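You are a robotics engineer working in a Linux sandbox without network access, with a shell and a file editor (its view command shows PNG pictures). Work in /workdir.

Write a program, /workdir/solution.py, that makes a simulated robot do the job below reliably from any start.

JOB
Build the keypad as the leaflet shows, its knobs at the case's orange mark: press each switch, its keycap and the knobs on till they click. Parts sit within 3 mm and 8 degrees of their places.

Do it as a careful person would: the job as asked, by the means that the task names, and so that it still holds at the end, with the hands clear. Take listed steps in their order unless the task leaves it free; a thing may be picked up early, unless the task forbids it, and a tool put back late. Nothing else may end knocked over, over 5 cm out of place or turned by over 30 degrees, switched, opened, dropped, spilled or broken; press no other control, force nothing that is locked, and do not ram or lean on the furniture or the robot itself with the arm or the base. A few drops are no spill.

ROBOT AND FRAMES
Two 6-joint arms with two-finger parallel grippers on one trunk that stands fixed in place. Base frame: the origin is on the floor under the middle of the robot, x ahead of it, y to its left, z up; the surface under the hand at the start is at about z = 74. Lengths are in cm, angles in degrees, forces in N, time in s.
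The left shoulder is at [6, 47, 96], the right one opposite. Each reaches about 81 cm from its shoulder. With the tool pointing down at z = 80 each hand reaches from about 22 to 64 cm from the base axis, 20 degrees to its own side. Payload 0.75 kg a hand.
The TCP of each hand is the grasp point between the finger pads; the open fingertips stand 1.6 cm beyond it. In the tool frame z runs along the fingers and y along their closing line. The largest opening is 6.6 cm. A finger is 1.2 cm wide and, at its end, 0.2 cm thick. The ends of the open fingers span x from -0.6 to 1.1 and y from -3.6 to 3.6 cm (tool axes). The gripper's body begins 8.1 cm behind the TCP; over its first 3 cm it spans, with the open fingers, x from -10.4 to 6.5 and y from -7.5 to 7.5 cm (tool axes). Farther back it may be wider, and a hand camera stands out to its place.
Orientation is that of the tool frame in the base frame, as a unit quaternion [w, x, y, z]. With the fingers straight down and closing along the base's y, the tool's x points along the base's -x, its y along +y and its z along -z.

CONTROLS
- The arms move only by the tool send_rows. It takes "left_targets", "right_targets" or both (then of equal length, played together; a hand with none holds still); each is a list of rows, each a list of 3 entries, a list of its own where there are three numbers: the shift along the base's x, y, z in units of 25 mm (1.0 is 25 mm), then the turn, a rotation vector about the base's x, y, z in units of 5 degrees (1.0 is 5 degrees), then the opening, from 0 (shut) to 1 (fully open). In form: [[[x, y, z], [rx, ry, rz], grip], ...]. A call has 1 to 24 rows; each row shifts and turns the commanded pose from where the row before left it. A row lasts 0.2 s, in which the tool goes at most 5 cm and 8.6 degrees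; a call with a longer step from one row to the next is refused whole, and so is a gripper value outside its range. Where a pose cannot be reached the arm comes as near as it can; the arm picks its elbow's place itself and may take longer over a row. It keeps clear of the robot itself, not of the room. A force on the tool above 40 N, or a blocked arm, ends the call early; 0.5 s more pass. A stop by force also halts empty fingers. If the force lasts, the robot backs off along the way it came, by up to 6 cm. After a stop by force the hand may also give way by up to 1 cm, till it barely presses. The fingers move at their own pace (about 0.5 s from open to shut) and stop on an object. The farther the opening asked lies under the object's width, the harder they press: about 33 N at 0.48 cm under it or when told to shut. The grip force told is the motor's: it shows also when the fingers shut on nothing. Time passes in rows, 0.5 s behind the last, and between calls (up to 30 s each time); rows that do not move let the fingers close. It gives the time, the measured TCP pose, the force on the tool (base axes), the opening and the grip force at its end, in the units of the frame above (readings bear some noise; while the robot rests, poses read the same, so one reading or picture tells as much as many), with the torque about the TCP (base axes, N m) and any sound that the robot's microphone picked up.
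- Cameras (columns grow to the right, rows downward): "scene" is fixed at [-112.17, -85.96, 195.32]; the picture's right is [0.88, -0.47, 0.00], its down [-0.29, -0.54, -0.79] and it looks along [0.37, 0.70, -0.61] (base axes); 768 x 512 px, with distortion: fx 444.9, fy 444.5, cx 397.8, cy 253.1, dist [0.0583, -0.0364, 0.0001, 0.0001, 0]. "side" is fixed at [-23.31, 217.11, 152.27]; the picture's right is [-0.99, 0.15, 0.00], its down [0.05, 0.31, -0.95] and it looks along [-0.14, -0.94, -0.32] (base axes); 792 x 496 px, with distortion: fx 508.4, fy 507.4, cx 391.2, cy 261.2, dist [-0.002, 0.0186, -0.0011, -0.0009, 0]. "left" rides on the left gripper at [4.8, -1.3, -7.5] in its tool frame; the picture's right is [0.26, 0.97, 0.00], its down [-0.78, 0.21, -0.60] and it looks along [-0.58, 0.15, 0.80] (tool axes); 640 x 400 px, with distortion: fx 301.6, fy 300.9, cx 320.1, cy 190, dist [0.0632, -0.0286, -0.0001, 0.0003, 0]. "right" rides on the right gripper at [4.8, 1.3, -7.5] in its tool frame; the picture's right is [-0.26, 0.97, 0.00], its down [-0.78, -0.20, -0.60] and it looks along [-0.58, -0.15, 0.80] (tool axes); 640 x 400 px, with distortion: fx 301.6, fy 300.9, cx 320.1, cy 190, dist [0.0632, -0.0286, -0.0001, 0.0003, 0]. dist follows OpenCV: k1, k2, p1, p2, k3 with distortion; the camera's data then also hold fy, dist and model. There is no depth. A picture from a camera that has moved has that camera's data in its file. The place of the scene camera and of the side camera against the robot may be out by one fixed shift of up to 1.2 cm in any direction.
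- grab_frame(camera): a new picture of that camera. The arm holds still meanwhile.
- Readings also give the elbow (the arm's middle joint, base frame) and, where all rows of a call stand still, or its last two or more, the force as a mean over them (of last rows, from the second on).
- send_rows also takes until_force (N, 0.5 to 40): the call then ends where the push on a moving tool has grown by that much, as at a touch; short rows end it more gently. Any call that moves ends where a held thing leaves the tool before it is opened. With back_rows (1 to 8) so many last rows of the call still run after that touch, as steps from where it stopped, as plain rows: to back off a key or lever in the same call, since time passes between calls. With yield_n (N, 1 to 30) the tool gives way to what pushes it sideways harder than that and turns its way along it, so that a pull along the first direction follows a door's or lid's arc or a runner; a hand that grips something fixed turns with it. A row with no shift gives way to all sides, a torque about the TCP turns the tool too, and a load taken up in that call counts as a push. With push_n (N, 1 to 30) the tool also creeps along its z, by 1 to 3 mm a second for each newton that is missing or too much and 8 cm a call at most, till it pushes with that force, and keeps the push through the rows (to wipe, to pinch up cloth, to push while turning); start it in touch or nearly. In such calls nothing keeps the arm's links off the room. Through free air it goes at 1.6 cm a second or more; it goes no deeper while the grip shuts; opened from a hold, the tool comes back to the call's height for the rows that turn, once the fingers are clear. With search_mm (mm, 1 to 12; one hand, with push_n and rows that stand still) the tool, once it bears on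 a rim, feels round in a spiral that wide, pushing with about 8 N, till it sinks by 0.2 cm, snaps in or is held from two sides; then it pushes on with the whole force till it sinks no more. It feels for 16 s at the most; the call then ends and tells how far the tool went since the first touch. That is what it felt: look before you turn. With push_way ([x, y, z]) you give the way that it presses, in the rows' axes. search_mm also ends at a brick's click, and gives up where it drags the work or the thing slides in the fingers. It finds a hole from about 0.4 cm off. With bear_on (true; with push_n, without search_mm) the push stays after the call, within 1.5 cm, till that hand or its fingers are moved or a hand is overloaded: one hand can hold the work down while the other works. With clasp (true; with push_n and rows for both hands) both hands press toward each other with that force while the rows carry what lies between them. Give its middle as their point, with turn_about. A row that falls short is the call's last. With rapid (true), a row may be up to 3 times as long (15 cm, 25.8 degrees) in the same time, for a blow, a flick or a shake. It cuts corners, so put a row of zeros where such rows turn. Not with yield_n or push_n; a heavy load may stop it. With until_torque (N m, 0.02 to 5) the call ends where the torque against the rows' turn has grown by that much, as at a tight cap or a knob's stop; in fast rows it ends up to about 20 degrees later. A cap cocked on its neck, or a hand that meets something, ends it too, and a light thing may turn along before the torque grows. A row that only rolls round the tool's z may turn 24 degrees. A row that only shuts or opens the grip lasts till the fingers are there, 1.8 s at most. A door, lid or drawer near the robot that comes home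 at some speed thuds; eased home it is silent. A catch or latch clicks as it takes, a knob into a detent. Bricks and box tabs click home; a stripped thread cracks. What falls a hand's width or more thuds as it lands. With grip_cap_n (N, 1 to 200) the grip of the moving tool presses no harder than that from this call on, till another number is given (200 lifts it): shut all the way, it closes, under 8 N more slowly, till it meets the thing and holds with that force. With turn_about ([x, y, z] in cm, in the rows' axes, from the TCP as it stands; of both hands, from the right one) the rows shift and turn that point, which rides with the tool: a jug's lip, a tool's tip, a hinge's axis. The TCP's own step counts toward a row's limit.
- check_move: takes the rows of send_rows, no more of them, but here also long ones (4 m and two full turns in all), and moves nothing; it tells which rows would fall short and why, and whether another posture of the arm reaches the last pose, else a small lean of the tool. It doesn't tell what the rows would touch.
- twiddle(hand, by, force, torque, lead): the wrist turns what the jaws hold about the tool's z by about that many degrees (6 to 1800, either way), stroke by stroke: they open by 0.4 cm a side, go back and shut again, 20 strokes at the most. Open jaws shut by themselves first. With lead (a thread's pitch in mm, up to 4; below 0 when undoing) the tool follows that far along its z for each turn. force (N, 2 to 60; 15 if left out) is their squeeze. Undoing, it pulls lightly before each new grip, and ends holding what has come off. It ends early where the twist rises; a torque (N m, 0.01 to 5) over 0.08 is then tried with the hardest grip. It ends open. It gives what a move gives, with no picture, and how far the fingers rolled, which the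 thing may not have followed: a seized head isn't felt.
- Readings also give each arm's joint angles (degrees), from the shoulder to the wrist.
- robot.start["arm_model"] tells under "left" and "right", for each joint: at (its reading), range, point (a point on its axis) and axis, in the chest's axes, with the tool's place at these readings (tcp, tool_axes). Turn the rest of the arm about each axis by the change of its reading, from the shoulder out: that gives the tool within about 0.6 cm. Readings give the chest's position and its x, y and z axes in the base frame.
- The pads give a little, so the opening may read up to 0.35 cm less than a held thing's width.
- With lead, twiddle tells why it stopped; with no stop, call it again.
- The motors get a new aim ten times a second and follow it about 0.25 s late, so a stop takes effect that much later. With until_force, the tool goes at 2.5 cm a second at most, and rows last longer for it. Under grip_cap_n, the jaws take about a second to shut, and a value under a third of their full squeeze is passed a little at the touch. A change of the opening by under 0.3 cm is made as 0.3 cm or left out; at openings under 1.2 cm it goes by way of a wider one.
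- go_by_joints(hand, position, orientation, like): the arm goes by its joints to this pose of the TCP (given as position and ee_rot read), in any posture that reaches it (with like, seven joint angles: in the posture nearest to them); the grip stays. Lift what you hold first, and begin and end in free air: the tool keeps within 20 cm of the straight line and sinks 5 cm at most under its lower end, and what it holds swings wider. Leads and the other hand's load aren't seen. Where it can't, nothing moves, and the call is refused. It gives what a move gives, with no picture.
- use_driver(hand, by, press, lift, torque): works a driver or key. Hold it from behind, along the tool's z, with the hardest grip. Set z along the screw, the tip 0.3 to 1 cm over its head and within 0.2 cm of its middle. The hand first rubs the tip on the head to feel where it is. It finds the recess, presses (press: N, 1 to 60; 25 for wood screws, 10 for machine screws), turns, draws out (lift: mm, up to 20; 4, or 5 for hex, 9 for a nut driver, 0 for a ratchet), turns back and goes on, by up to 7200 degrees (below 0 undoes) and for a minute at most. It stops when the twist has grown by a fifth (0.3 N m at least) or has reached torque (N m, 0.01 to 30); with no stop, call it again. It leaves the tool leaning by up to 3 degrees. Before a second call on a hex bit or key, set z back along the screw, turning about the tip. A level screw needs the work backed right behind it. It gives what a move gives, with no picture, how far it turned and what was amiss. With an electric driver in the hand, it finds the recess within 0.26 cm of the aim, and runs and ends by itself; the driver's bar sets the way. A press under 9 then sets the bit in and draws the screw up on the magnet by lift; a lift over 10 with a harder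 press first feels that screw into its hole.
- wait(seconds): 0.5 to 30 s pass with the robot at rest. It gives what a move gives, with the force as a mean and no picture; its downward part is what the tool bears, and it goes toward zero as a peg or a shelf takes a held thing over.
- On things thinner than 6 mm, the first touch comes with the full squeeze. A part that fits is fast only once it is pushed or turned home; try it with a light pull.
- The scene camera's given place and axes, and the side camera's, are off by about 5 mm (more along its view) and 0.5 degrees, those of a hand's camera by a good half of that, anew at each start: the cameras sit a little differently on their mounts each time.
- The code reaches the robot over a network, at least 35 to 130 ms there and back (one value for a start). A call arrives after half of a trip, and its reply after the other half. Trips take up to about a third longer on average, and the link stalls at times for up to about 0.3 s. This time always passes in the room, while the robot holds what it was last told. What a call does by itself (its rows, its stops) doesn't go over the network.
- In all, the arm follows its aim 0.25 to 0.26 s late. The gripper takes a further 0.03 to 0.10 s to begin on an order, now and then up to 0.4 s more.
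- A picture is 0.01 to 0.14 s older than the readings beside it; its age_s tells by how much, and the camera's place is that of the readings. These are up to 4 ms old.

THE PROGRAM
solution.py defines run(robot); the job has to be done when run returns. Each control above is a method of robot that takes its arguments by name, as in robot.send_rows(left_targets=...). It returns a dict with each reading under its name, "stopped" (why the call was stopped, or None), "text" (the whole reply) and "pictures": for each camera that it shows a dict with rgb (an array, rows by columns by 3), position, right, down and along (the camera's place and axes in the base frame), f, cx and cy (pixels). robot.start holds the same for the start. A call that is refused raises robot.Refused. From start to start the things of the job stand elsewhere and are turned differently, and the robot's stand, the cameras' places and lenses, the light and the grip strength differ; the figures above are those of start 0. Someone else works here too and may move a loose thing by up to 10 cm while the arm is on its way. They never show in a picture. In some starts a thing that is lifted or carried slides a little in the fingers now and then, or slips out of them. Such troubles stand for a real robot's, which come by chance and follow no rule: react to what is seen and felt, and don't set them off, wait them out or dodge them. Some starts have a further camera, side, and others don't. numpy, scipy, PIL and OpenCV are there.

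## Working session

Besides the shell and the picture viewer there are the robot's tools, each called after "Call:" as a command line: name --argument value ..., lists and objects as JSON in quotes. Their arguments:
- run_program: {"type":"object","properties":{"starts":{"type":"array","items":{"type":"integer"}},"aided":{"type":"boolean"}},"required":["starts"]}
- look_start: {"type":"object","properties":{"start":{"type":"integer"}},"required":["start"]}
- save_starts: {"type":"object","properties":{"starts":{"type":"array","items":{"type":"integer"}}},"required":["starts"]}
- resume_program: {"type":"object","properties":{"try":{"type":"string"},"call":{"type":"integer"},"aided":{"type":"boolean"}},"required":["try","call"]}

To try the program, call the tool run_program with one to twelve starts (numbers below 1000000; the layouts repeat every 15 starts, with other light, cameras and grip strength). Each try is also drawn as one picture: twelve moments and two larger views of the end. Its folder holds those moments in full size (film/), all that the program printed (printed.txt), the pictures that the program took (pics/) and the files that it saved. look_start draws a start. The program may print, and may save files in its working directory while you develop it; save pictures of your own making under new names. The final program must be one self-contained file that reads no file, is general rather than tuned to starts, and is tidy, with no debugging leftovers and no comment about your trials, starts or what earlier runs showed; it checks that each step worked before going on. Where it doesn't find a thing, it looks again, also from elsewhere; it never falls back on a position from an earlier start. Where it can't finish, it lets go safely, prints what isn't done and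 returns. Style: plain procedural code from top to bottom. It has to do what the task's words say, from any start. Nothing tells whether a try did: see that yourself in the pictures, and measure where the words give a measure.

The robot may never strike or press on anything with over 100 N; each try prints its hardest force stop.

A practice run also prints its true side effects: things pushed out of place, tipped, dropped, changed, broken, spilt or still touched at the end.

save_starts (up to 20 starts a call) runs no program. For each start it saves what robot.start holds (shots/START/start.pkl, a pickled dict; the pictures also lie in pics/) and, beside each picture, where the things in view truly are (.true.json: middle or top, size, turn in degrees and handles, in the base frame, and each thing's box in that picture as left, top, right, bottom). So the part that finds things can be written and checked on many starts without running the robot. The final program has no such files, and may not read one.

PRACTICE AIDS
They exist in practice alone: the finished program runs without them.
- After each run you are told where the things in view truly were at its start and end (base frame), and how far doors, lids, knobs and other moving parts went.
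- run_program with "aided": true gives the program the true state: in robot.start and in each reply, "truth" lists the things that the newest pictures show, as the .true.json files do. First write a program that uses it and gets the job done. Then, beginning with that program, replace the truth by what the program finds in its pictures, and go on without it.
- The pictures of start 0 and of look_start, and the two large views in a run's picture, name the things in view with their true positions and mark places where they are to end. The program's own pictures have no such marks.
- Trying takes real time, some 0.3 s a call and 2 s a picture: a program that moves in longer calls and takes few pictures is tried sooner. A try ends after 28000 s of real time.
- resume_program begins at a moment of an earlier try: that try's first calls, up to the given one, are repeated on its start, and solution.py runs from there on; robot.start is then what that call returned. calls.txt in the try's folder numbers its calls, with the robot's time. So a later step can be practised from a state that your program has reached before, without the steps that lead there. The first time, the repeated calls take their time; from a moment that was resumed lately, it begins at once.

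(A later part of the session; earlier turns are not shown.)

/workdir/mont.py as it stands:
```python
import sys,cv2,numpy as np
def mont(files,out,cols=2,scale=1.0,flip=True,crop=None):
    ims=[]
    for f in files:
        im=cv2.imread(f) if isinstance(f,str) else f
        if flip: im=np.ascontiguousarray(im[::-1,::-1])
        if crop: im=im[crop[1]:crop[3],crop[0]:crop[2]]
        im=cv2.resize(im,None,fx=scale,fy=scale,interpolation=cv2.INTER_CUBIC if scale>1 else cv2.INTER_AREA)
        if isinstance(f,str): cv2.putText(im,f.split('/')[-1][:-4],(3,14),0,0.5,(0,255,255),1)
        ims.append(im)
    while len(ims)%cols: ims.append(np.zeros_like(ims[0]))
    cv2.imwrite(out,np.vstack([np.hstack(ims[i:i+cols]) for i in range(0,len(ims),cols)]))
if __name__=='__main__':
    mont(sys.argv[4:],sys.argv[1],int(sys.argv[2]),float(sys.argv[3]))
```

Call:
run_program --starts '[0]' --aided true

```text
start 0: the program ran to its end; ended at 97 s after 109 calls; force stops 0; side effects: none; picture: runs/003_start0/film.png
truly, at the start (base frame, cm): keypad case middle [50.3, 6.7, 75.1], turned -123.0 degrees; keypad board middle [42.5, 31.4, 76.7], turned -112.0 degrees; switch plate middle [50.0, 28.4, 76.0], turned -112.0 degrees; red key switch middle [60.4, -20.0, 75.6], turned -95.0 degrees; yellow key switch middle [61.3, -9.3, 75.6], turned -95.0 degrees; green key switch middle [60.1, -23.6, 75.6], turned -95.0 degrees; blue key switch middle [61.0, -12.8, 75.6], turned -95.0 degrees; purple key switch middle [60.7, -16.4, 75.6], turned -95.0 degrees; red keycap middle [47.4, -10.3, 74.5], turned 129.0 degrees; yellow keycap middle [51.5, -11.9, 74.5], turned 167.0 degrees; green keycap middle [53.9, -6.8, 74.5], turned -24.0 degrees; blue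 keycap middle [54.4, -22.9, 74.5], turned 54.0 degrees; purple keycap middle [45.8, -17.0, 74.5], turned -3.0 degrees; brass knob middle [34.7, -15.3, 74.8], turned -86.0 degrees; brass knob middle [36.2, -21.8, 74.8], turned -85.0 degrees; switch holder middle [60.7, -16.4, 74.4], turned -95.0 degrees
truly, at the end (base frame, cm): keypad case middle [50.3, 6.7, 75.1], turned -123.0 degrees; keypad board middle [42.5, 31.4, 76.7], turned -112.0 degrees; switch plate middle [50.0, 28.4, 76.0], turned -112.0 degrees; yellow key switch middle [61.3, -9.3, 75.6], turned -95.0 degrees; red keycap middle [47.4, -10.3, 74.5], turned 129.0 degrees; yellow keycap middle [51.5, -11.9, 74.5], turned 167.0 degrees; green keycap middle [53.9, -6.8, 74.5], turned -24.0 degrees; purple keycap middle [45.8, -17.0, 74.5], turned -3.0 degrees; brass knob middle [34.7, -15.3, 74.8], turned -86.0 degrees; brass knob middle [36.2, -21.8, 74.8], turned -85.0 degrees; plate rest middle [46.2, 29.9, 74.9], turned -112.0 degrees; switch holder middle [60.7, -16.4, 74.4], turned -95.0 degrees
2.0, 2.0, 1.6], 'yaw': -85.0, 'tilt': 0, 'foot_top_z': [74.0, 75.6]}, {'name': 'plate rest', 'centre': [46.2, 29.9, 74.9], 'size': [14.0, 11.0, 1.8], 'yaw': -112.0, 'tilt': 0, 'foot_top_z': [74.0, 75.8]}], 'pictures': {}}
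{'stopped': None, 'text': 'every row is in reach', 'every row is in reach': '', 'truth': [{'name': 'keypad case', 'centre': [50.3, 6.7, 75.1], 'size': [20.0, 6.2, 2.2], 'yaw': -123.0, 'tilt': 0, 'foot_top_z': [74.0, 76.2]}, {'name': 'keypad board', 'centre': [42.5, 31.4, 76.7], 'size': [18.0, 4.0, 1.8], 'yaw': -112.0, 'tilt': 0, 'foot_top_z': [75.8, 77.5]}, {'name': 'switch plate', 'centre': [50.0, 28.4, 76.0], 'size': [18.0, 4.0, 0.5], 'yaw': -112.0, 'tilt': 0, 'foot_top_z': [75.8, 76.3]}, {'name': 'red key switch', 'centre': [60.4, -20.0, 75.6], 'size': [1.6, 1.6, 1.8], 'yaw': -95.0, 'tilt': 0, 'foot_top_z': [74.7, 76.5]}, {'name': 'yellow key switch', 'centre': [61.3, -9.3, 75.6], 'size': [1.6, 1.6, 1.8], 'yaw': -95.0, 'tilt': 0, 'foot_top_z': [74.7, 76.5]}, {'name': 'green key switch', 'centre': [60.1, -23.6, 75.6], 'size': [1.6, 1.6, 1.8], 'yaw': -95.0, 'tilt': 0, 'foot_top_z': [74.7, 76.5]}, {'name': 'blue key switch', 'centre': [61.0, -12.8, 75.6], 'size': [1.6, 1.6, 1.8], 'yaw': -95.0, 'tilt': 0, 'foot_top_z': [74.7, 76.5]}, {'name': 'purple key switch', 'centre': [60.7, -16.4, 75.6], 'size': [1.6, 1.6, 1.8], 'yaw': -95.0, 'tilt': 0, 'foot_top_z': [74.7, 76.5]}, {'name': 'red keycap', 'centre': [47.4, -10.3, 74.5], 'size': [1.8, 1.8, 1.1], 'yaw': 129.0, 'tilt': 0, 'foot_top_z': [74.0, 75.1]}, {'name': 'yellow keycap', 'centre': [51.5, -11.9, 74.5], 'size': [1.8, 1.8, 1.1], 'yaw': 167.0, 'tilt': 0, 'foot_top_z': [74.0, 75.1]}, {'name': 'green keycap', 'centre': [53.9, -6.8, 74.5], 'size': [1.8, 1.8, 1.1], 'yaw': -24.0, 'tilt': 0, 'foot_top_z': [74.0, 75.1]}, {'name': 'blue keycap', 'centre': [54.4, -22.9, 74.5], 'size': [1.8, 1.8, 1.1], 'yaw': 54.0, 'tilt': 0, 'foot_top_z': [74.0, 75.1]}, {'name': 'purple keycap', 'centre': [45.8, -17.0, 74.5], 'size': [1.8, 1.8,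 1.1], 'yaw': -3.0, 'tilt': 0, 'foot_top_z': [74.0, 75.1]}, {'name': 'brass knob', 'centre': [34.7, -15.3, 74.8], 'size': [2.0, 2.0, 1.6], 'yaw': -86.0, 'tilt': 0, 'foot_top_z': [74.0, 75.6]}, {'name': 'brass knob', 'centre': [36.2, -21.8, 74.8], 'size': [2.0, 2.0, 1.6], 'yaw': -85.0, 'tilt': 0, 'foot_top_z': [74.0, 75.6]}, {'name': 'plate rest', 'centre': [46.2, 29.9, 74.9], 'size': [14.0, 11.0, 1.8], 'yaw': -112.0, 'tilt': 0, 'foot_top_z': [74.0, 75.8]}], 'pictures': {}}
```

Call:
save_starts --starts '[15,22,37,1000]'

```text
shots/15: start.pkl, pics/000_scene.true.json, pics/000_right.true.json, pics/000_left.true.json, pics/000_side.true.json
shots/22: start.pkl, pics/000_scene.true.json, pics/000_right.true.json, pics/000_left.true.json, pics/000_side.true.json
shots/37: start.pkl, pics/000_scene.true.json, pics/000_right.true.json, pics/000_left.true.json, pics/000_side.true.json
shots/1000: start.pkl, pics/000_scene.true.json, pics/000_right.true.json, pics/000_left.true.json, pics/000_side.true.json
```

```bash
cd /workdir; ls runs runs/*; cut -c1-400 $(ls -d runs/* | tail -1)/printed.txt | sed 's/right cmd//; s/None//' | awk 'NR<42 || NR>72'; python3 -c "
import json,glob,pickle
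for i in (0,15,7,22,37,10,1000):
    th={}
    for f in glob.glob(f'shots/{i}/pics/*.true.json'):
        for t in json.load(open(f))['things']: th[t['name']]=t
    s=pickle.load(open(f'shots/{i}/start.pkl','rb'))
    print(i,s['left_position'],list(s['pictures']),[s['pictures']['left'][k] for k in ('f','cx','cy','dist')],[(th[k]['centre'],th[k]['yaw']) for k in ('keypad case','switch holder') if k in th])
"
```

```text
runs:
002_start0
003_start0

runs/002_start0:
calls.txt
film
film.png
pics
printed.txt
solution.py

runs/003_start0:
calls.txt
film
film.png
log.pkl
pics
printed.txt
solution.py
mv left cmd [ 30.  30. 100.] pos [29.99, 29.88, 100.23] err [-0.01 -0.12  0.23] [0.2 0.9 0.1] [8.1, -7.2, 3.0]  3.2
mv  [32. -3. 86.] pos [31.97, -3.36, 86.37] err [-0.03 -0.36  0.37] [ 0.2  0.7 -0. ] [-3.6, -4.6, 2.9]  6.6
wait  [32. -3. 86.] pos [31.98, -3.27, 86.34] err [-0.02 -0.27  0.34] [0.4 0.6 0. ] [-2.6, -4.3, 3.8]  7.7
wait  [32. -3. 86.] pos [31.98, -3.26, 86.33] err [-0.02 -0.26  0.33] [0.4 0.6 0. ] [-1.9, -4.1, 2.8]  8.8
wait  [32. -3. 86.] pos [31.98, -3.25, 86.32] err [-0.02 -0.25  0.32] [0.4 0.6 0. ] [-2.7, -4.4, 3.3]  9.9
wait  [32. -3. 86.] pos [31.98, -3.24, 86.32] err [-0.02 -0.24  0.32] [0.4 0.6 0. ] [-2.8, -4.7, 2.4]  11.0
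wait  [32. -3. 86.] pos [31.97, -3.23, 86.31] err [-0.03 -0.23  0.31] [0.4 0.6 0. ] [-1.9, -3.5, 3.8]  12.2
ax0  [32.1 -3.  86. ] pos [31.97, -3.23, 86.3] err [-0.13 -0.23  0.3 ] [0.4 0.6 0. ] [-1.8, -3.7, 3.2]  13.0
ax0  [32.2 -3.  86. ] pos [31.96, -3.21, 86.27] err [-0.24 -0.21  0.27] [0.4 0.6 0.2] [-5.1, -5.6, 3.3]  13.8
ax0  [32.3 -3.  86. ] pos [32.01, -3.22, 86.27] err [-0.29 -0.22  0.27] [0.4 0.6 0.2] [-4.0, -6.6, 2.6]  14.6
ax0  [32.4 -3.  86. ] pos [32.12, -3.29, 86.16] err [-0.28 -0.29  0.16] [0.3 0.5 0.2] [-8.5, -11.8, 0.7]  15.4
ax0  [32.5 -3.  86. ] pos [32.17, -3.3, 86.18] err [-0.33 -0.3   0.18] [0.3 0.5 0.2] [-8.2, -9.8, 0.7]  16.3
ax0  [32.6 -3.  86. ] pos [32.32, -3.38, 86.16] err [-0.28 -0.38  0.16] [0.3 0.5 0.2] [-9.0, -11.2, 0.7]  17.1
ax0  [32.7 -3.  86. ] pos [32.39, -3.33, 86.13] err [-0.31 -0.33  0.13] [0.3 0.5 0.2] [-9.0, -12.2, 1.2]  17.9
ax0  [32.8 -3.  86. ] pos [32.52, -3.34, 86.1] err [-0.28 -0.34  0.1 ] [0.3 0.5 0.3] [-7.8, -11.5, 1.0]  18.8
ax0  [32.7 -3.  86. ] pos [32.52, -3.32, 86.12] err [-0.18 -0.32  0.12] [0.3 0.6 0.5] [-7.8, -10.3, 0.7]  19.6
ax0  [32.6 -3.  86. ] pos [32.54, -3.31, 86.12] err [-0.06 -0.31  0.12] [0.3 0.6 0.5] [-3.8, -5.9, 2.2]  20.4
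ax0  [32.5 -3.  86. ] pos [32.53, -3.3, 86.12] err [ 0.03 -0.3   0.12] [0.4 0.6 0.3] [0.1, -1.2, 3.0]  21.4
ax0  [32.4 -3.  86. ] pos [32.45, -3.26, 86.08] err [ 0.05 -0.26  0.08] [0.3 0.7 0.2] [0.7, -0.8, 1.1]  22.2
ax0  [32.3 -3.  86. ] pos [32.33, -3.2, 86.07] err [ 0.03 -0.2   0.07] [0.3 0.7 0.3] [1.0, -1.0, 1.5]  23.1
ax0  [32.2 -3.  86. ] pos [32.32, -3.2, 86.06] err [ 0.12 -0.2   0.06] [0.3 0.7 0.3] [1.5, -0.4, 1.9]  23.9
ax0  [32.1 -3.  86. ] pos [32.23, -3.11, 86.08] err [ 0.13 -0.11  0.08] [0.3 0.7 0.2] [4.6, 6.1, 3.0]  24.7
ax0  [32. -3. 86.] pos [32.13, -3.08, 86.05] err [ 0.13 -0.08  0.05] [0.3 0.7 0.2] [3.2, 4.0, 3.2]  25.6
ax0  [31.9 -3.  86. ] pos [32.08, -3.12, 85.97] err [ 0.18 -0.12 -0.03] [0.3 0.7 0.3] [5.6, 6.5, 1.4]  26.4
ax0  [31.8 -3.  86. ] pos [31.84, -3.18, 85.81] err [ 0.04 -0.18 -0.19] [0.1 0.8 0.3] [6.1, 7.8, 1.7]  27.2
ax0  [31.7 -3.  86. ] pos [31.82, -3.22, 85.77] err [ 0.12 -0.22 -0.23] [0.1 0.8 0.3] [6.8, 7.2, 0.7]  28.1
ax0  [31.6 -3.  86. ] pos [31.71, -3.18, 85.73] err [ 0.11 -0.18 -0.27] [0.  0.9 0.3] [5.5, 7.1, 1.6]  28.9
ax0  [31.5 -3.  86. ] pos [31.66, -3.28, 85.62] err [ 0.16 -0.28 -0.38] [-0.1  0.9  0.3] [6.4, 8.3, 1.3]  29.8
ax0  [31.4 -3.  86. ] pos [31.54, -3.25, 85.55] err [ 0.14 -0.25 -0.45] [-0.1  1.1  0.3] [5.7, 7.0, 0.3]  30.6
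ax0  [31.3 -3.  86. ] pos [31.38, -3.31, 85.44] err [ 0.08 -0.31 -0.56] [-0.3  1.1  0.2] [7.8, 8.2, -0.1]  31.4
ax0  [31.2 -3.  86. ] pos [31.26, -3.32, 85.4] err [ 0.06 -0.32 -0.6 ] [-0.4  1.   0.2] [7.0, 9.9, -1.1]  32.2
ax0  [31.3 -3.  86. ] pos [31.25, -3.33, 85.39] err [-0.05 -0.33 -0.61] [-0.4  1.   0.2] [6.1, 7.1, -0.6]  33.0
ax0  [31.4 -3.  86. ] pos [31.24, -3.34, 85.38] err [-0.16 -0.34 -0.62] [-0.4  1.   0.2] [4.1, 7.3, -0.4]  33.9
ax0  [31.5 -3.  86. ] pos [31.24, -3.34, 85.38] err [-0.26 -0.34 -0.62] [-0.4  1.   0.2] [1.6, 1.7, -0.5]  34.7
ax0  [31.6 -3.  86. ] pos [31.27, -3.35, 85.39] err [-0.33 -0.35 -0.61] [-0.4  1.   0.3] [-2.8, -2.7, -2.6]  35.5
ax0  [31.7 -3.  86. ] pos [31.44, -3.4, 85.44] err [-0.26 -0.4  -0.56] [-0.4  1.   0.4] [-3.3, -4.4, -2.3]  36.3
ax0  [31.8 -3.  86. ] pos [31.49, -3.42, 85.46] err [-0.31 -0.42 -0.54] [-0.4  1.   0.4] [-6.5, -7.6, -2.2]  37.1
ax0  [31.9 -3.  86. ] pos [31.54, -3.45, 85.45] err [-0.36 -0.45 -0.55] [-0.4  1.   0.4] [-6.4, -9.1, -2.2]  38.0
ax0  [32. -3. 86.] pos [31.62, -3.47, 85.49] err [-0.38 -0.47 -0.51] [-0.4  1.   0.4] [-6.2, -7.4, -2.8]  38.8
wait  [32. -3. 86.] pos [31.67, -3.44, 85.54] err [-0.33 -0.44 -0.46] [-0.3  0.9  0.3] [-6.1, -6.9, -2.2]  40.4
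ax1  [32.  -2.9 86. ] pos [31.78, -3.3, 85.72] err [-0.22 -0.4  -0.28] [-0.1  0.9  0.4] [-7.7, -10.9, -0.5]  41.2
wait  [32. -3. 86.] pos [31.82, -3.59, 85.3] err [-0.18 -0.59 -0.7 ] [-0.4  1.   0.2] [-4.0, -8.5, -2.7]  68.5
ax2  [32.  -3.  86.1] pos [31.79, -3.6, 85.3] err [-0.21 -0.6  -0.8 ] [-0.4  1.1  0.2] [-5.3, -9.4, -3.2]  69.4
ax2  [32.  -3.  86.2] pos [31.79, -3.61, 85.31] err [-0.21 -0.61 -0.89] [-0.6  1.2  0.2] [-3.7, -7.4, -4.0]  70.2
ax2  [32.  -3.  86.3] pos [31.83, -3.58, 85.39] err [-0.17 -0.58 -0.91] [-0.6  1.3  0.2] [-3.5, -7.5, -3.4]  71.0
ax2  [32.  -3.  86.4] pos [31.82, -3.58, 85.41] err [-0.18 -0.58 -0.99] [-0.6  1.3  0.2] [-2.3, -5.7, -4.9]  71.8
ax2  [32.  -3.  86.5] pos [31.8, -3.61, 85.41] err [-0.2  -0.61 -1.09] [-0.7  1.3  0.3] [-2.0, -4.9, -5.5]  72.7
ax2  [32.  -3.  86.6] pos [31.74, -3.67, 85.39] err [-0.26 -0.67 -1.21] [-1.   1.5  0.3] [-3.5, -4.7, -5.8]  73.5
ax2  [32.  -3.  86.7] pos [31.75, -3.64, 85.44] err [-0.25 -0.64 -1.26] [-1.   1.5  0.3] [-3.0, -4.9, -5.5]  74.3
ax2  [32.  -3.  86.8] pos [31.76, -3.64, 85.46] err [-0.24 -0.64 -1.34] [-1.   1.5  0.3] [-2.6, -3.0, -4.9]  75.1
ax2  [32.  -3.  86.7] pos [31.77, -3.62, 85.5] err [-0.23 -0.62 -1.2 ] [-1.   1.5  0.3] [-2.0, -3.5, -6.1]  75.9
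ax2  [32.  -3.  86.6] pos [31.77, -3.58, 85.53] err [-0.23 -0.58 -1.07] [-0.8  1.4  0.3] [-2.8, -3.3, -5.0]  76.8
ax2  [32.  -3.  86.5] pos [31.78, -3.57, 85.56] err [-0.22 -0.57 -0.94] [-0.8  1.4  0.3] [1.7, 1.1, -2.4]  77.6
ax2  [32.  -3.  86.4] pos [31.82, -3.51, 85.61] err [-0.18 -0.51 -0.79] [-0.7  1.3  0.2] [0.4, 0.4, -2.0]  78.4
ax2  [32.  -3.  86.3] pos [31.84, -3.48, 85.63] err [-0.16 -0.48 -0.67] [-0.6  1.3  0.2] [0.8, -0.1, -2.0]  79.2
ax2  [32.  -3.  86.2] pos [31.9, -3.44, 85.67] err [-0.1  -0.44 -0.53] [-0.4  1.1  0.2] [2.9, 2.0, 0.5]  80.0
ax2  [32.  -3.  86.1] pos [31.91, -3.41, 85.69] err [-0.09 -0.41 -0.41] [-0.4  1.   0.2] [1.0, 2.7, -0.7]  80.8
ax2  [32. -3. 86.] pos [31.93, -3.39, 85.7] err [-0.07 -0.39 -0.3 ] [-0.3  1.   0.2] [0.3, 1.3, 0.8]  81.7
ax2  [32.  -3.  85.9] pos [31.97, -3.31, 85.75] err [-0.03 -0.31 -0.15] [0.  0.9 0.3] [-0.3, -0.2, 1.8]  82.5
ax2  [32.  -3.  85.8] pos [32.02, -3.26, 85.78] err [ 0.02 -0.26 -0.02] [0.2 0.7 0.1] [0.8, 2.3, 3.0]  83.3
ax2  [32.  -3.  85.7] pos [32.03, -3.24, 85.76] err [ 0.03 -0.24  0.06] [0.3 0.6 0.3] [5.1, 6.7, 3.3]  84.2
ax2  [32.  -3.  85.6] pos [32.03, -3.24, 85.75] err [ 0.03 -0.24  0.15] [0.3 0.7 0.2] [0.3, 1.2, 4.6]  85.0
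ax2  [32.  -3.  85.5] pos [32.03, -3.24, 85.73] err [ 0.03 -0.24  0.23] [0.3 0.7 0.2] [1.6, 0.7, 4.1]  85.8
ax2  [32.  -3.  85.4] pos [32.05, -3.21, 85.74] err [ 0.05 -0.21  0.34] [0.4 0.6 0.2] [1.7, 0.2, 4.2]  86.6
ax2  [32.  -3.  85.3] pos [32.07, -3.19, 85.75] err [ 0.07 -0.19  0.45] [0.6 0.5 0.2] [3.5, 3.6, 4.3]  87.4
ax2  [32.  -3.  85.2] pos [32.07, -3.17, 85.73] err [ 0.07 -0.17  0.53] [0.6 0.5 0.2] [1.3, 1.2, 4.6]  88.3
ax2  [32.  -3.  85.3] pos [32.06, -3.18, 85.71] err [ 0.06 -0.18  0.41] [0.6 0.5 0.2] [1.2, 1.2, 4.6]  89.1
ax2  [32.  -3.  85.4] pos [32.06, -3.16, 85.67] err [ 0.06 -0.16  0.27] [0.6 0.5 0.2] [-0.9, -0.1, 3.2]  89.9
ax2  [32.  -3.  85.5] pos [32.05, -3.17, 85.66] err [ 0.05 -0.17  0.16] [0.6 0.5 0.2] [-0.1, -0.1, 1.3]  90.7
ax2  [32.  -3.  85.6] pos [32.02, -3.19, 85.63] err [ 0.02 -0.19  0.03] [0.5 0.5 0.2] [0.8, -0.9, 0.2]  91.6
ax2  [32.  -3.  85.7] pos [31.97, -3.22, 85.58] err [-0.03 -0.22 -0.12] [0.3 0.7 0.2] [-1.9, -4.0, 0.3]  92.4
ax2  [32.  -3.  85.8] pos [31.95, -3.23, 85.57] err [-0.05 -0.23 -0.23] [0.3 0.7 0.3] [-1.2, -0.3, -0.2]  93.2
ax2  [32.  -3.  85.9] pos [31.92, -3.32, 85.55] err [-0.08 -0.32 -0.35] [0.1 0.8 0.2] [-0.1, -0.5, -0.9]  94.0
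ax2  [32. -3. 86.] pos [31.9, -3.34, 85.54] err [-0.1  -0.34 -0.46] [0.  0.9 0.2] [2.7, 2.3, -1.4]  94.9
wait  [32. -3. 86.] pos [31.89, -3.35, 85.54] err [-0.11 -0.35 -0.46] [0.  0.9 0.2] [1.5, 1.9, -0.7]  96.5
{'stopped': , 'text': 'right hand would fall short: row 1 (row 1: joint 2 at its end (1 is at the shoulder); short by 5.1 cm and 0.0 degrees; no clear posture reaches the last pose from here; it does with the tool turned by [13.0, -25.0, -9.0] degrees about the base axes)', 'right hand would fall short': 'row 1 (row 1: joint 2 at its end (1 is at the shoulder); short by 5.1 cm and 0.0 degrees;
{'stopped': , 'text': "right hand would fall short: row 1 (row 1: the arm would meet the robot's body; short by 6.9 cm and 0.0 degrees; no clear posture reaches the last pose from here)", 'right hand would fall short': "row 1 (row 1: the arm would meet the robot's body; short by 6.9 cm and 0.0 degrees; no clear posture reaches the last pose from here)", 'truth': [{'name': 'keypad case', 'centr
{'stopped': , 'text': 'every row is in reach', 'every row is in reach': '', 'truth': [{'name': 'keypad case', 'centre': [50.3, 6.7, 75.1], 'size': [20.0, 6.2, 2.2], 'yaw': -123.0, 'tilt': 0, 'foot_top_z': [74.0, 76.2]}, {'name': 'keypad board', 'centre': [42.5, 31.4, 76.7], 'size': [18.0, 4.0, 1.8], 'yaw': -112.0, 'tilt': 0, 'foot_top_z': [75.8, 77.5]}, {'name': 'switch plate', 'centre': [50.0
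0 [28.34, 6.31, 106.94] ['scene', 'right', 'left', 'side'] [301.6, 320.1, 190.0, array([ 0.0632, -0.0286, -0.0001,  0.0003,  0.    ])] [([50.3, 6.7, 75.1], -123.0), ([60.7, -16.4, 74.4], -95.0)]
15 [33.55, 11.26, 98.98] ['scene', 'right', 'left', 'side'] [301.6, 320.1, 190.0, array([ 0.0632, -0.0286, -0.0001,  0.0003,  0.    ])] [([50.3, 6.7, 75.1], -123.0)]
7 [32.64, 13.7, 103.27] ['scene', 'right', 'left', 'side'] [301.6, 320.1, 190.0, array([ 0.0632, -0.0286, -0.0001,  0.0003,  0.    ])] [([51.0, 18.0, 75.1], 89.0), ([58.5, 1.4, 74.4], -96.0)]
22 [38.29, 16.85, 98.6] ['scene', 'right', 'left', 'side'] [301.6, 320.1, 190.0, array([ 0.0632, -0.0286, -0.0001,  0.0003,  0.    ])] [([51.0, 18.0, 75.1], 89.0), ([58.5, 1.4, 74.4], -96.0)]
37 [31.68, 15.9, 108.32] ['scene', 'right', 'left', 'side'] [301.6, 320.1, 190.0, array([ 0.0632, -0.0286, -0.0001,  0.0003,  0.    ])] [([51.0, 18.0, 75.1], 89.0), ([58.5, 1.4, 74.4], -96.0)]
10 [28.74, 4.0, 103.83] ['scene', 'right', 'left', 'side'] [301.6, 320.1, 190.0, array([ 0.0632, -0.0286, -0.0001,  0.0003,  0.    ])] [([46.3, 3.5, 75.1], 147.0), ([62.4, -20.3, 74.4], -89.0)]
1000 [28.76, 4.17, 108.43] ['scene', 'right', 'left', 'side'] [301.6, 320.1, 190.0, array([ 0.0632, -0.0286, -0.0001,  0.0003,  0.    ])] [([46.3, 3.5, 75.1], 147.0), ([62.4, -20.3, 74.4], -89.0)]
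```

```bash
cd /workdir; cat > kin.py <<'EOF'
import numpy as np, pickle
from scipy.spatial.transform import Rotation as Rot
def R_of(q): return Rot.from_quat([q[1],q[2],q[3],q[0]]).as_matrix()
def rotv(v):
    a=np.linalg.norm(v)
    if a<1e-12: return np.eye(3)
    k=v/a; K=np.array([[0,-k[2],k[1]],[k[2],0,-k[0]],[-k[1],k[0],0]])
    return np.eye(3)+np.sin(a)*K+(1-np.cos(a))*K@K
def logR(R): return Rot.from_matrix(R).as_rotvec()
IDX=[0,1,3,4,5,6]
def arm(model):
    ax=np.array(model['axis'])[IDX]; ax/=np.linalg.norm(ax,axis=1)[:,None]
    u,_,v=np.linalg.svd(np.array(model['tool_axes']).T)
    return dict(at=np.radians(model['at'])[IDX],pt=np.array(model['point'])[IDX]+[0,0,96],ax=ax,tcp=np.array(model['tcp'])+[0,0,96],R=u@v)
def fk(a,q):
    R=np.eye(3); t=np.zeros(3); P=[];A=[]
    for j in range(6):
        P.append(R@a['pt'][j]+t); A.append(R@a['ax'][j])
        Q=rotv(a['ax'][j]*(q[j]-a['at'][j]))
        t=R@(a['pt'][j]-Q@a['pt'][j])+t; R=R@Q
    p=R@a['tcp']+t; A=np.array(A)
    J=np.vstack([np.cross(A,p-np.array(P)).T,A.T])
    return p,R@a['R'],J
def ik(a,p,R,q):
    q=q.copy()
    for i in range(20):
        pp,RR,J=fk(a,q); e=np.r_[p-pp,logR(R@RR.T)]
        q+=np.linalg.solve(J,e)
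        if np.abs(e).max()<1e-6:break
    return q
EOF
python3 - <<'EOF'
from kin import *
np.set_printoptions(precision=2,suppress=True,linewidth=200)
s=pickle.load(open('shots/0/start.pkl','rb')); a=arm(s['arm_model']['right'])
log=pickle.load(open('runs/003_start0/log.pkl','rb'))[1:]
E=[];T=[];Q=[];QC=[];FE=[]
for tag,h,p,R,r in log:
    q=np.radians(r['right_joint angles'])[IDX]
    pp,RR,J=fk(a,q); FE.append(pp-r['right_position'])
    qm=ik(a,np.array(r['right_position']),R_of(r['right_ee_rot']),q); qc=ik(a,p,R,q)
    J=fk(a,qm)[2].copy(); J[:3]/=100
    T.append(-J.T@np.r_[r['right_ft_force'],r['right_torque']]); E.append(np.degrees(qc-qm)); Q.append(np.degrees(qm)); QC.append(np.degrees(qc))
    FE[-1]=np.r_[FE[-1],np.degrees(qm-q)]
E,T,Q,QC=map(np.array,(E,T,Q,QC)); print(np.mean(FE,0),np.std(FE,0)); print(Q[0], [r[4]['chest position'] for r in log[::20]])
for j in range(6):
    k=np.polyfit(E[:,j],T[:,j],1); print(j,'K Nm/rad',k[0]*57.3,'off',k[1],'res',np.std(T[:,j]-np.polyval(k,E[:,j])),E[:,j].min(),E[:,j].max(),T[:,j].min(),T[:,j].max())
try:
    import matplotlib; print('mpl')
except Exception as e: print(e)
import cv2
im=np.full((900,1100,3),255,np.uint8)
for j in range(6):
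    lo=min(Q[:,j].min(),QC[:,j].min()); hi=max(Q[:,j].max(),QC[:,j].max())
    for D,c in((Q,(0,0,255)),(QC,(255,0,0))):
        pts=np.c_[np.arange(len(D))*10+40,j*150+145-(D[:,j]-lo)/(hi-lo)*135].astype(np.int32); cv2.polylines(im,[pts],False,c,1,cv2.LINE_AA)
    cv2.putText(im,'%.2f'%(hi-lo),(0,j*150+20),0,0.5,(0,0,0))
cv2.imwrite('v/a.png',im)
EOF
```

```text
[-0.   -0.01 -0.01  0.    0.01 -0.03 -0.02  0.02  0.  ] [0.02 0.02 0.03 0.04 0.04 0.06 0.12 0.07 0.13]
[ 56.83  23.86  99.58  11.39  32.93 -21.33] [[-0.0, -0.01, 95.99], [-0.0, -0.01, 95.99], [-0.0, -0.01, 95.99], [-0.0, -0.01, 95.99], [-0.0, -0.01, 95.99], [-0.0, -0.01, 95.99]]
0 K Nm/rad 123.3277401946549 off -0.9600742350571472 res 0.33703437361711613 0.13568250392551 0.752052373772636 -1.008739999999997 1.3266599999999986
1 K Nm/rad 59.80928410498849 off -0.15894212209987035 res 1.446286130136862 -1.3950666408772863 0.8622669504754414 -3.30248168035049 2.3843964829404536
2 K Nm/rad 425.8662032808262 off 3.741438845388864 res 1.1474229880254758 -1.2478739733596758 0.16935033056784854 -5.13667606380417 4.183475844158115
3 K Nm/rad 1.6108116294272823 off 0.08625757461649555 res 0.1204391596375888 -2.162417284862535 -1.2874429836137695 -0.23764741897381536 0.267331680492762
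4 K Nm/rad -196.95032041315338 off -0.7365721164578363 res 1.1778346903486867 -0.7376293205289471 0.232739828464645 -2.51024817138225 2.297481076133752
5 K Nm/rad -5.143767330465782 off 0.17099355844279746 res 0.04337568043804209 1.1486977451843017 2.4763939479474955 -0.09706475133206169 0.08732757103951412
No module named 'matplotlib'
```

View /workdir/v/a.png

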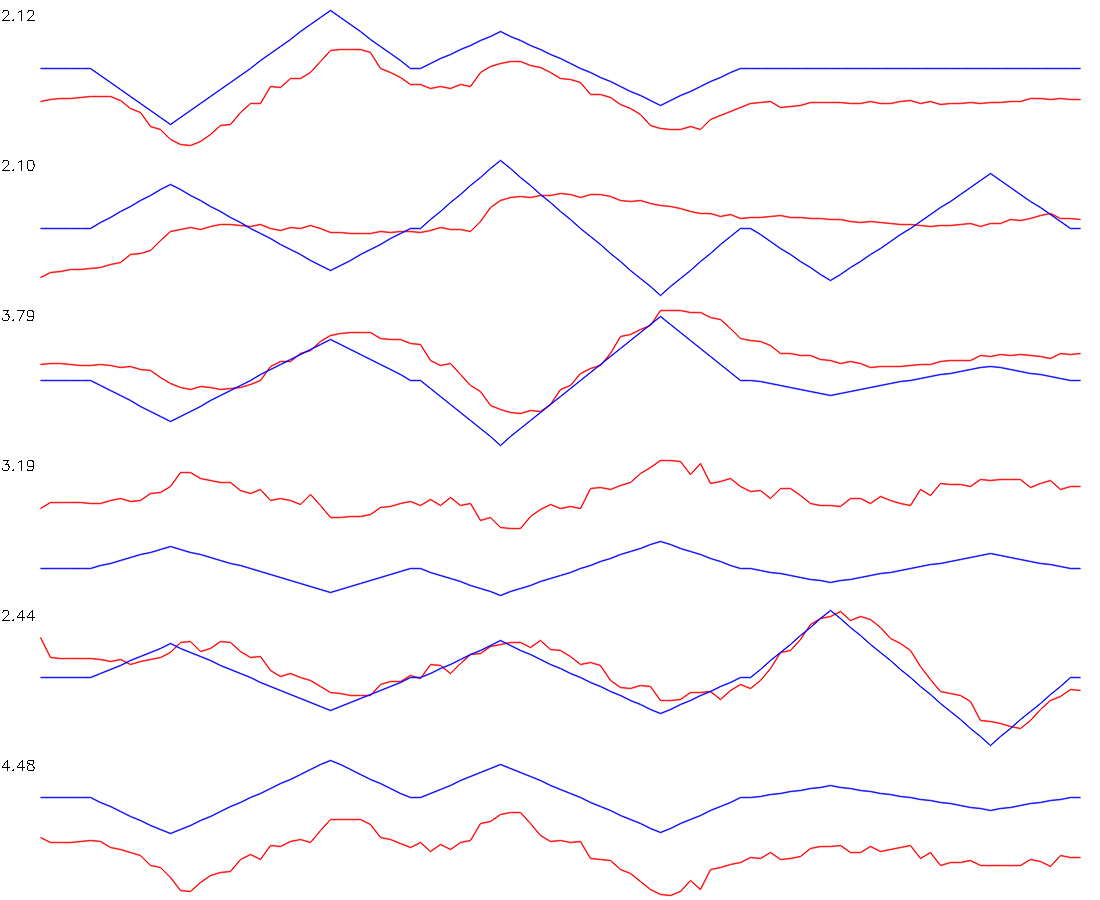

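```bash
cd /workdir; cat > common.py <<'EOF'
DOWN=np.array([[-1.,0,0],[0,1,0],[0,0,-1]])
def rz(a): return Rot.from_euler('z',a,degrees=True).as_matrix()
def ry(a): return Rot.from_euler('y',a,degrees=True).as_matrix()
def rx(a): return Rot.from_euler('x',a,degrees=True).as_matrix()
def tool(yaw,lean=0,side=0): return rz(yaw)@rx(side)@ry(-lean)@DOWN
G={}
def init(robot):
    s=robot.start
    G.update(robot=robot,log=[],last=s,cmd={h:[np.array(s[h+'_position']),R_of(s[h+'_ee_rot'])] for h in('left','right')},grip={'left':1.,'right':1.},
      arm={h:arm(s['arm_model'][h]) for h in('left','right')} if 'arm_model' in s else None,n=0)
def note(tag,h,r,**kw):
    G['log'].append(dict(tag=tag,h=h,cmd=[x.copy() for x in G['cmd'][h]],r={k:v for k,v in r.items() if k!='pictures'},**kw))
    if h+'_position' in r: G['last']=r
def move(h,p,R=None,g=None,step=2.0,tag='mv',still=0,**kw):
    cmd=G['cmd']; p=np.array(p,float)
    if R is None: R=cmd[h][1]
    if g is not None: G['grip'][h]=g
    g=G['grip'][h]
    d=p-cmd[h][0]; rv=np.degrees(logR(R@cmd[h][1].T))
    n=int(max(1,np.ceil(np.linalg.norm(d)/step),np.ceil(np.linalg.norm(rv)/7)))
    rows=[[list(d/n/2.5),list(rv/n/5),g]]*n+[[[0,0,0],[0,0,0],g]]*still
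    for i in range(0,len(rows),24): r=G['robot'].send_rows(**{h+'_targets':rows[i:i+24]},**kw)
    cmd[h]=[p,R]; note(tag,h,r)
    return r
def wait(h,t,tag='wait'):
    r=G['robot'].wait(seconds=t); note(tag,h,r); return r
def snap(h,tag='pic'):
    r=G['robot'].grab_frame(camera=h)
    G['log'].append(dict(tag=tag,h=h,pic=r['pictures'][h],r={k:v for k,v in G['last'].items() if k!='pictures'},truth=r.get('truth')))
    return r
def done():
    pickle.dump(dict(log=G['log'],start=G['robot'].start),open('log.pkl','wb'))
def reach(h,p,R):
    w=np.array(p)-R[:,2]*19.97-np.array([6,47 if h=='left' else -47,96])
    return np.linalg.norm(w)
def truth(r):
    out={}
    for t in r['truth']:
        n=t['name']
        out[n+'2' if n in out else n]=t
    return out
def view(h,target,yaw,lean,dist,side=0):
    R=tool(yaw,lean,side); cam=np.array([4.8,-1.3 if h=='left' else 1.3,-7.5]); ray=np.array([-0.33,0.1 if h=='left' else -0.1,0.94])
    return np.array(target)-R@(cam+ray*dist),R
EOF
cat > exp.py <<'EOF'
def run(robot):
    init(robot); rng=np.random.default_rng(1)
    T=truth(robot.start)
    move('right',[35,-35,100],tool(0))
    def tour(h,targets,n,dr):
        sh=np.array([6,47 if h=='left' else -47])
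        for t in targets:
            az=np.degrees(np.arctan2(*(t[:2]-sh)[::-1])); views=[]
            for k in range(3000):
                yaw=az+rng.uniform(-150,150); lean=rng.uniform(-10,35); side=rng.uniform(-15,15)
                p,R=view(h,t,yaw,lean,rng.uniform(*dr),side)
                if reach(h,p,R)<58.5 and p[2]>81.5 and p[0]>27 and (p+R@[-10.4,0,-10])[0]>24: views.append((yaw,p,R))
                if len(views)==n: break
            for yaw,p,R in sorted(views,key=lambda v:v[0]):
                p0,R0=G['cmd'][h]
                if np.linalg.norm(logR(R@R0.T))>1.5:
                    pm=np.r_[sh+(t[:2]-sh)/np.linalg.norm(t[:2]-sh)*42,92]
                    move(h,pm,R0); move(h,pm,tool(az)); move(h,pm,R)
                move(h,p,R,step=1.2,still=3); snap(h)
            p0,R0=G['cmd'][h]; pm=np.r_[sh+(t[:2]-sh)/np.linalg.norm(t[:2]-sh)*42,92]
            move(h,pm,R0); move(h,pm,tool(az))
    c=lambda n:np.array(T[n]['centre'])
    tour('left',[c('keypad board'),c('switch plate')],12,(13.5,22))
    tour('left',[c('keypad case')],10,(15,24))
    move('left',[35,40,100],tool(0))
    tour('right',[c('purple keycap'),c('red key switch'),c('brass knob2')],6,(13,19))
    done()
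EOF
cat kin.py common.py exp.py > solution.py
```

```text
(no output)
```

Call:
run_program --starts '[0]' --aided true

```text
start 0: the program ran to its end; ended at 238 s after 142 calls; force stops 0; side effects: none; picture: runs/005_start0/film.png
truly, at the start (base frame, cm): keypad case middle [50.3, 6.7, 75.1], turned -123.0 degrees; keypad board middle [42.5, 31.4, 76.7], turned -112.0 degrees; switch plate middle [50.0, 28.4, 76.0], turned -112.0 degrees; red key switch middle [60.4, -20.0, 75.6], turned -95.0 degrees; yellow key switch middle [61.3, -9.3, 75.6], turned -95.0 degrees; green key switch middle [60.1, -23.6, 75.6], turned -95.0 degrees; blue key switch middle [61.0, -12.8, 75.6], turned -95.0 degrees; purple key switch middle [60.7, -16.4, 75.6], turned -95.0 degrees; red keycap middle [47.4, -10.3, 74.5], turned 129.0 degrees; yellow keycap middle [51.5, -11.9, 74.5], turned 167.0 degrees; green keycap middle [53.9, -6.8, 74.5], turned -24.0 degrees; blue keycap middle [54.4, -22.9, 74.5], turned 54.0 degrees; purple keycap middle [45.8, -17.0, 74.5], turned -3.0 degrees; brass knob middle [34.7, -15.3, 74.8], turned -86.0 degrees; brass knob middle [36.2, -21.8, 74.8], turned -85.0 degrees; switch holder middle [60.7, -16.4, 74.4], turned -95.0 degrees
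truly, at the end (base frame, cm): keypad case middle [50.3, 6.7, 75.1], turned -123.0 degrees; keypad board middle [42.5, 31.4, 76.7], turned -112.0 degrees; switch plate middle [50.0, 28.4, 76.0], turned -112.0 degrees; red key switch middle [60.4, -20.0, 75.6], turned -95.0 degrees; yellow key switch middle [61.3, -9.3, 75.6], turned -95.0 degrees; blue key switch middle [61.0, -12.8, 75.6], turned -95.0 degrees; purple key switch middle [60.7, -16.4, 75.6], turned -95.0 degrees; red keycap middle [47.4, -10.3, 74.5], turned 129.0 degrees; yellow keycap middle [51.5, -11.9, 74.5], turned 167.0 degrees; green keycap middle [53.9, -6.8, 74.5], turned -24.0 degrees; blue keycap middle [54.4, -22.9, 74.5], turned 54.0 degrees; purple keycap middle [45.8, -17.0, 74.5], turned -3.0 degrees; brass knob middle [34.7, -15.3, 74.8], turned -86.0 degrees; brass knob middle [36.2, -21.8, 74.8], turned -85.0 degrees; switch holder middle [60.7, -16.4, 74.4], turned -95.0 degrees; plate rest middle [46.2, 29.9, 74.9], turned -112.0 degrees
```

```bash
cd /workdir; python3 - <<'EOF'
import pickle,cv2,numpy as np
from mont import mont
L=pickle.load(open('runs/004_start0/log.pkl','rb'))['log']
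P=[e for e in L if 'pic' in e]
ims=[]
for i,e in enumerate(P):
    im=np.ascontiguousarray(e['pic']['rgb'][::-1,::-1,::-1]); cv2.putText(im,str(i),(5,50),0,1.8,(0,255,255),4); ims.append(im)
mont(ims,'v/a.png',7,0.35,flip=False)
print(len(P),max(np.linalg.norm(e['cmd'][0]-e['r'][e['h']+'_position']) for e in L if 'cmd' in e))
EOF
```

```text
Traceback (most recent call last):
  File "<stdin>", line 3, in <module>
FileNotFoundError: [Errno 2] No such file or directory: 'runs/004_start0/log.pkl'
```

View /workdir/v/a.png

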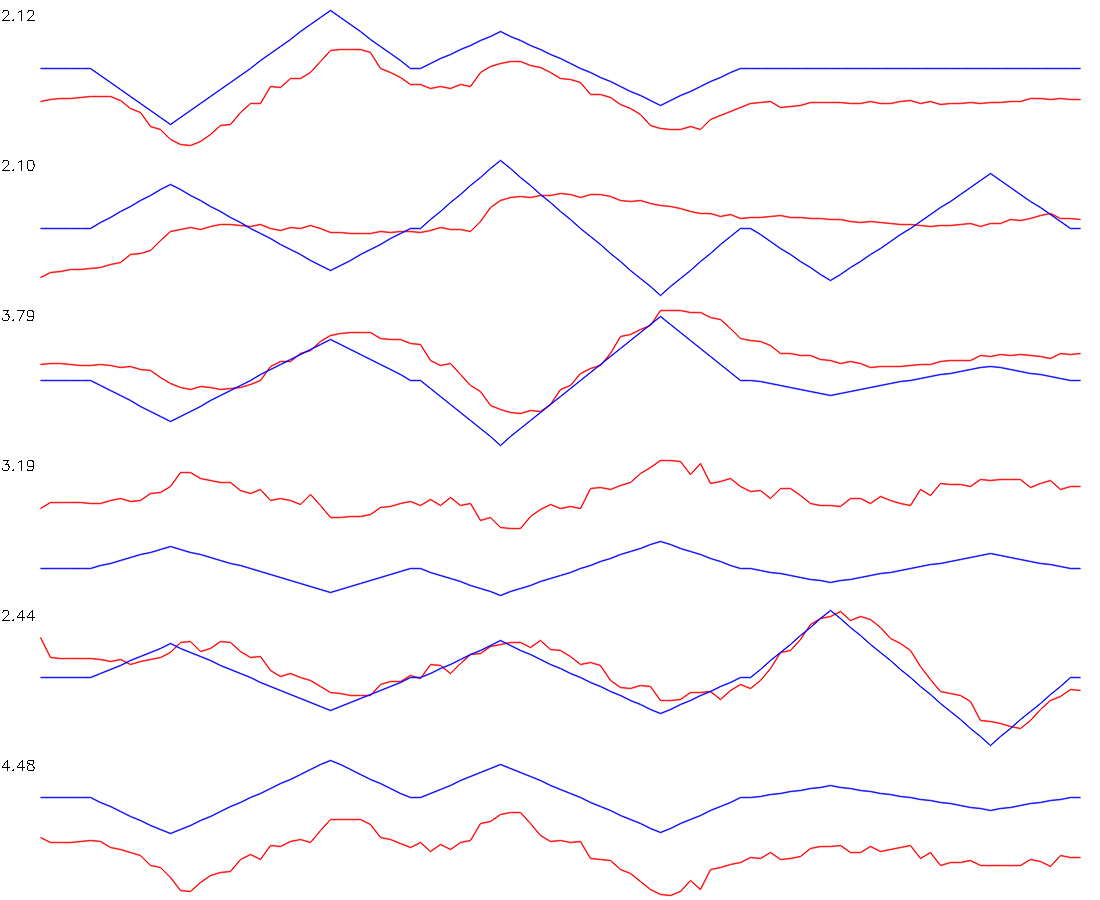

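```bash
cd /workdir; python3 - <<'EOF'
import pickle,cv2,numpy as np
from mont import mont
L=pickle.load(open('runs/005_start0/log.pkl','rb'))['log']
P=[e for e in L if 'pic' in e]
ims=[]
for i,e in enumerate(P):
    im=np.ascontiguousarray(e['pic']['rgb'][::-1,::-1,::-1]); cv2.putText(im,str(i),(5,50),0,1.8,(0,255,255),4); ims.append(im)
mont(ims,'v/a.png',7,0.35,flip=False)
print(len(P),max(np.linalg.norm(e['cmd'][0]-e['r'][e['h']+'_position']) for e in L if 'cmd' in e))
EOF
```

```text
52 2.4668515847922725
```

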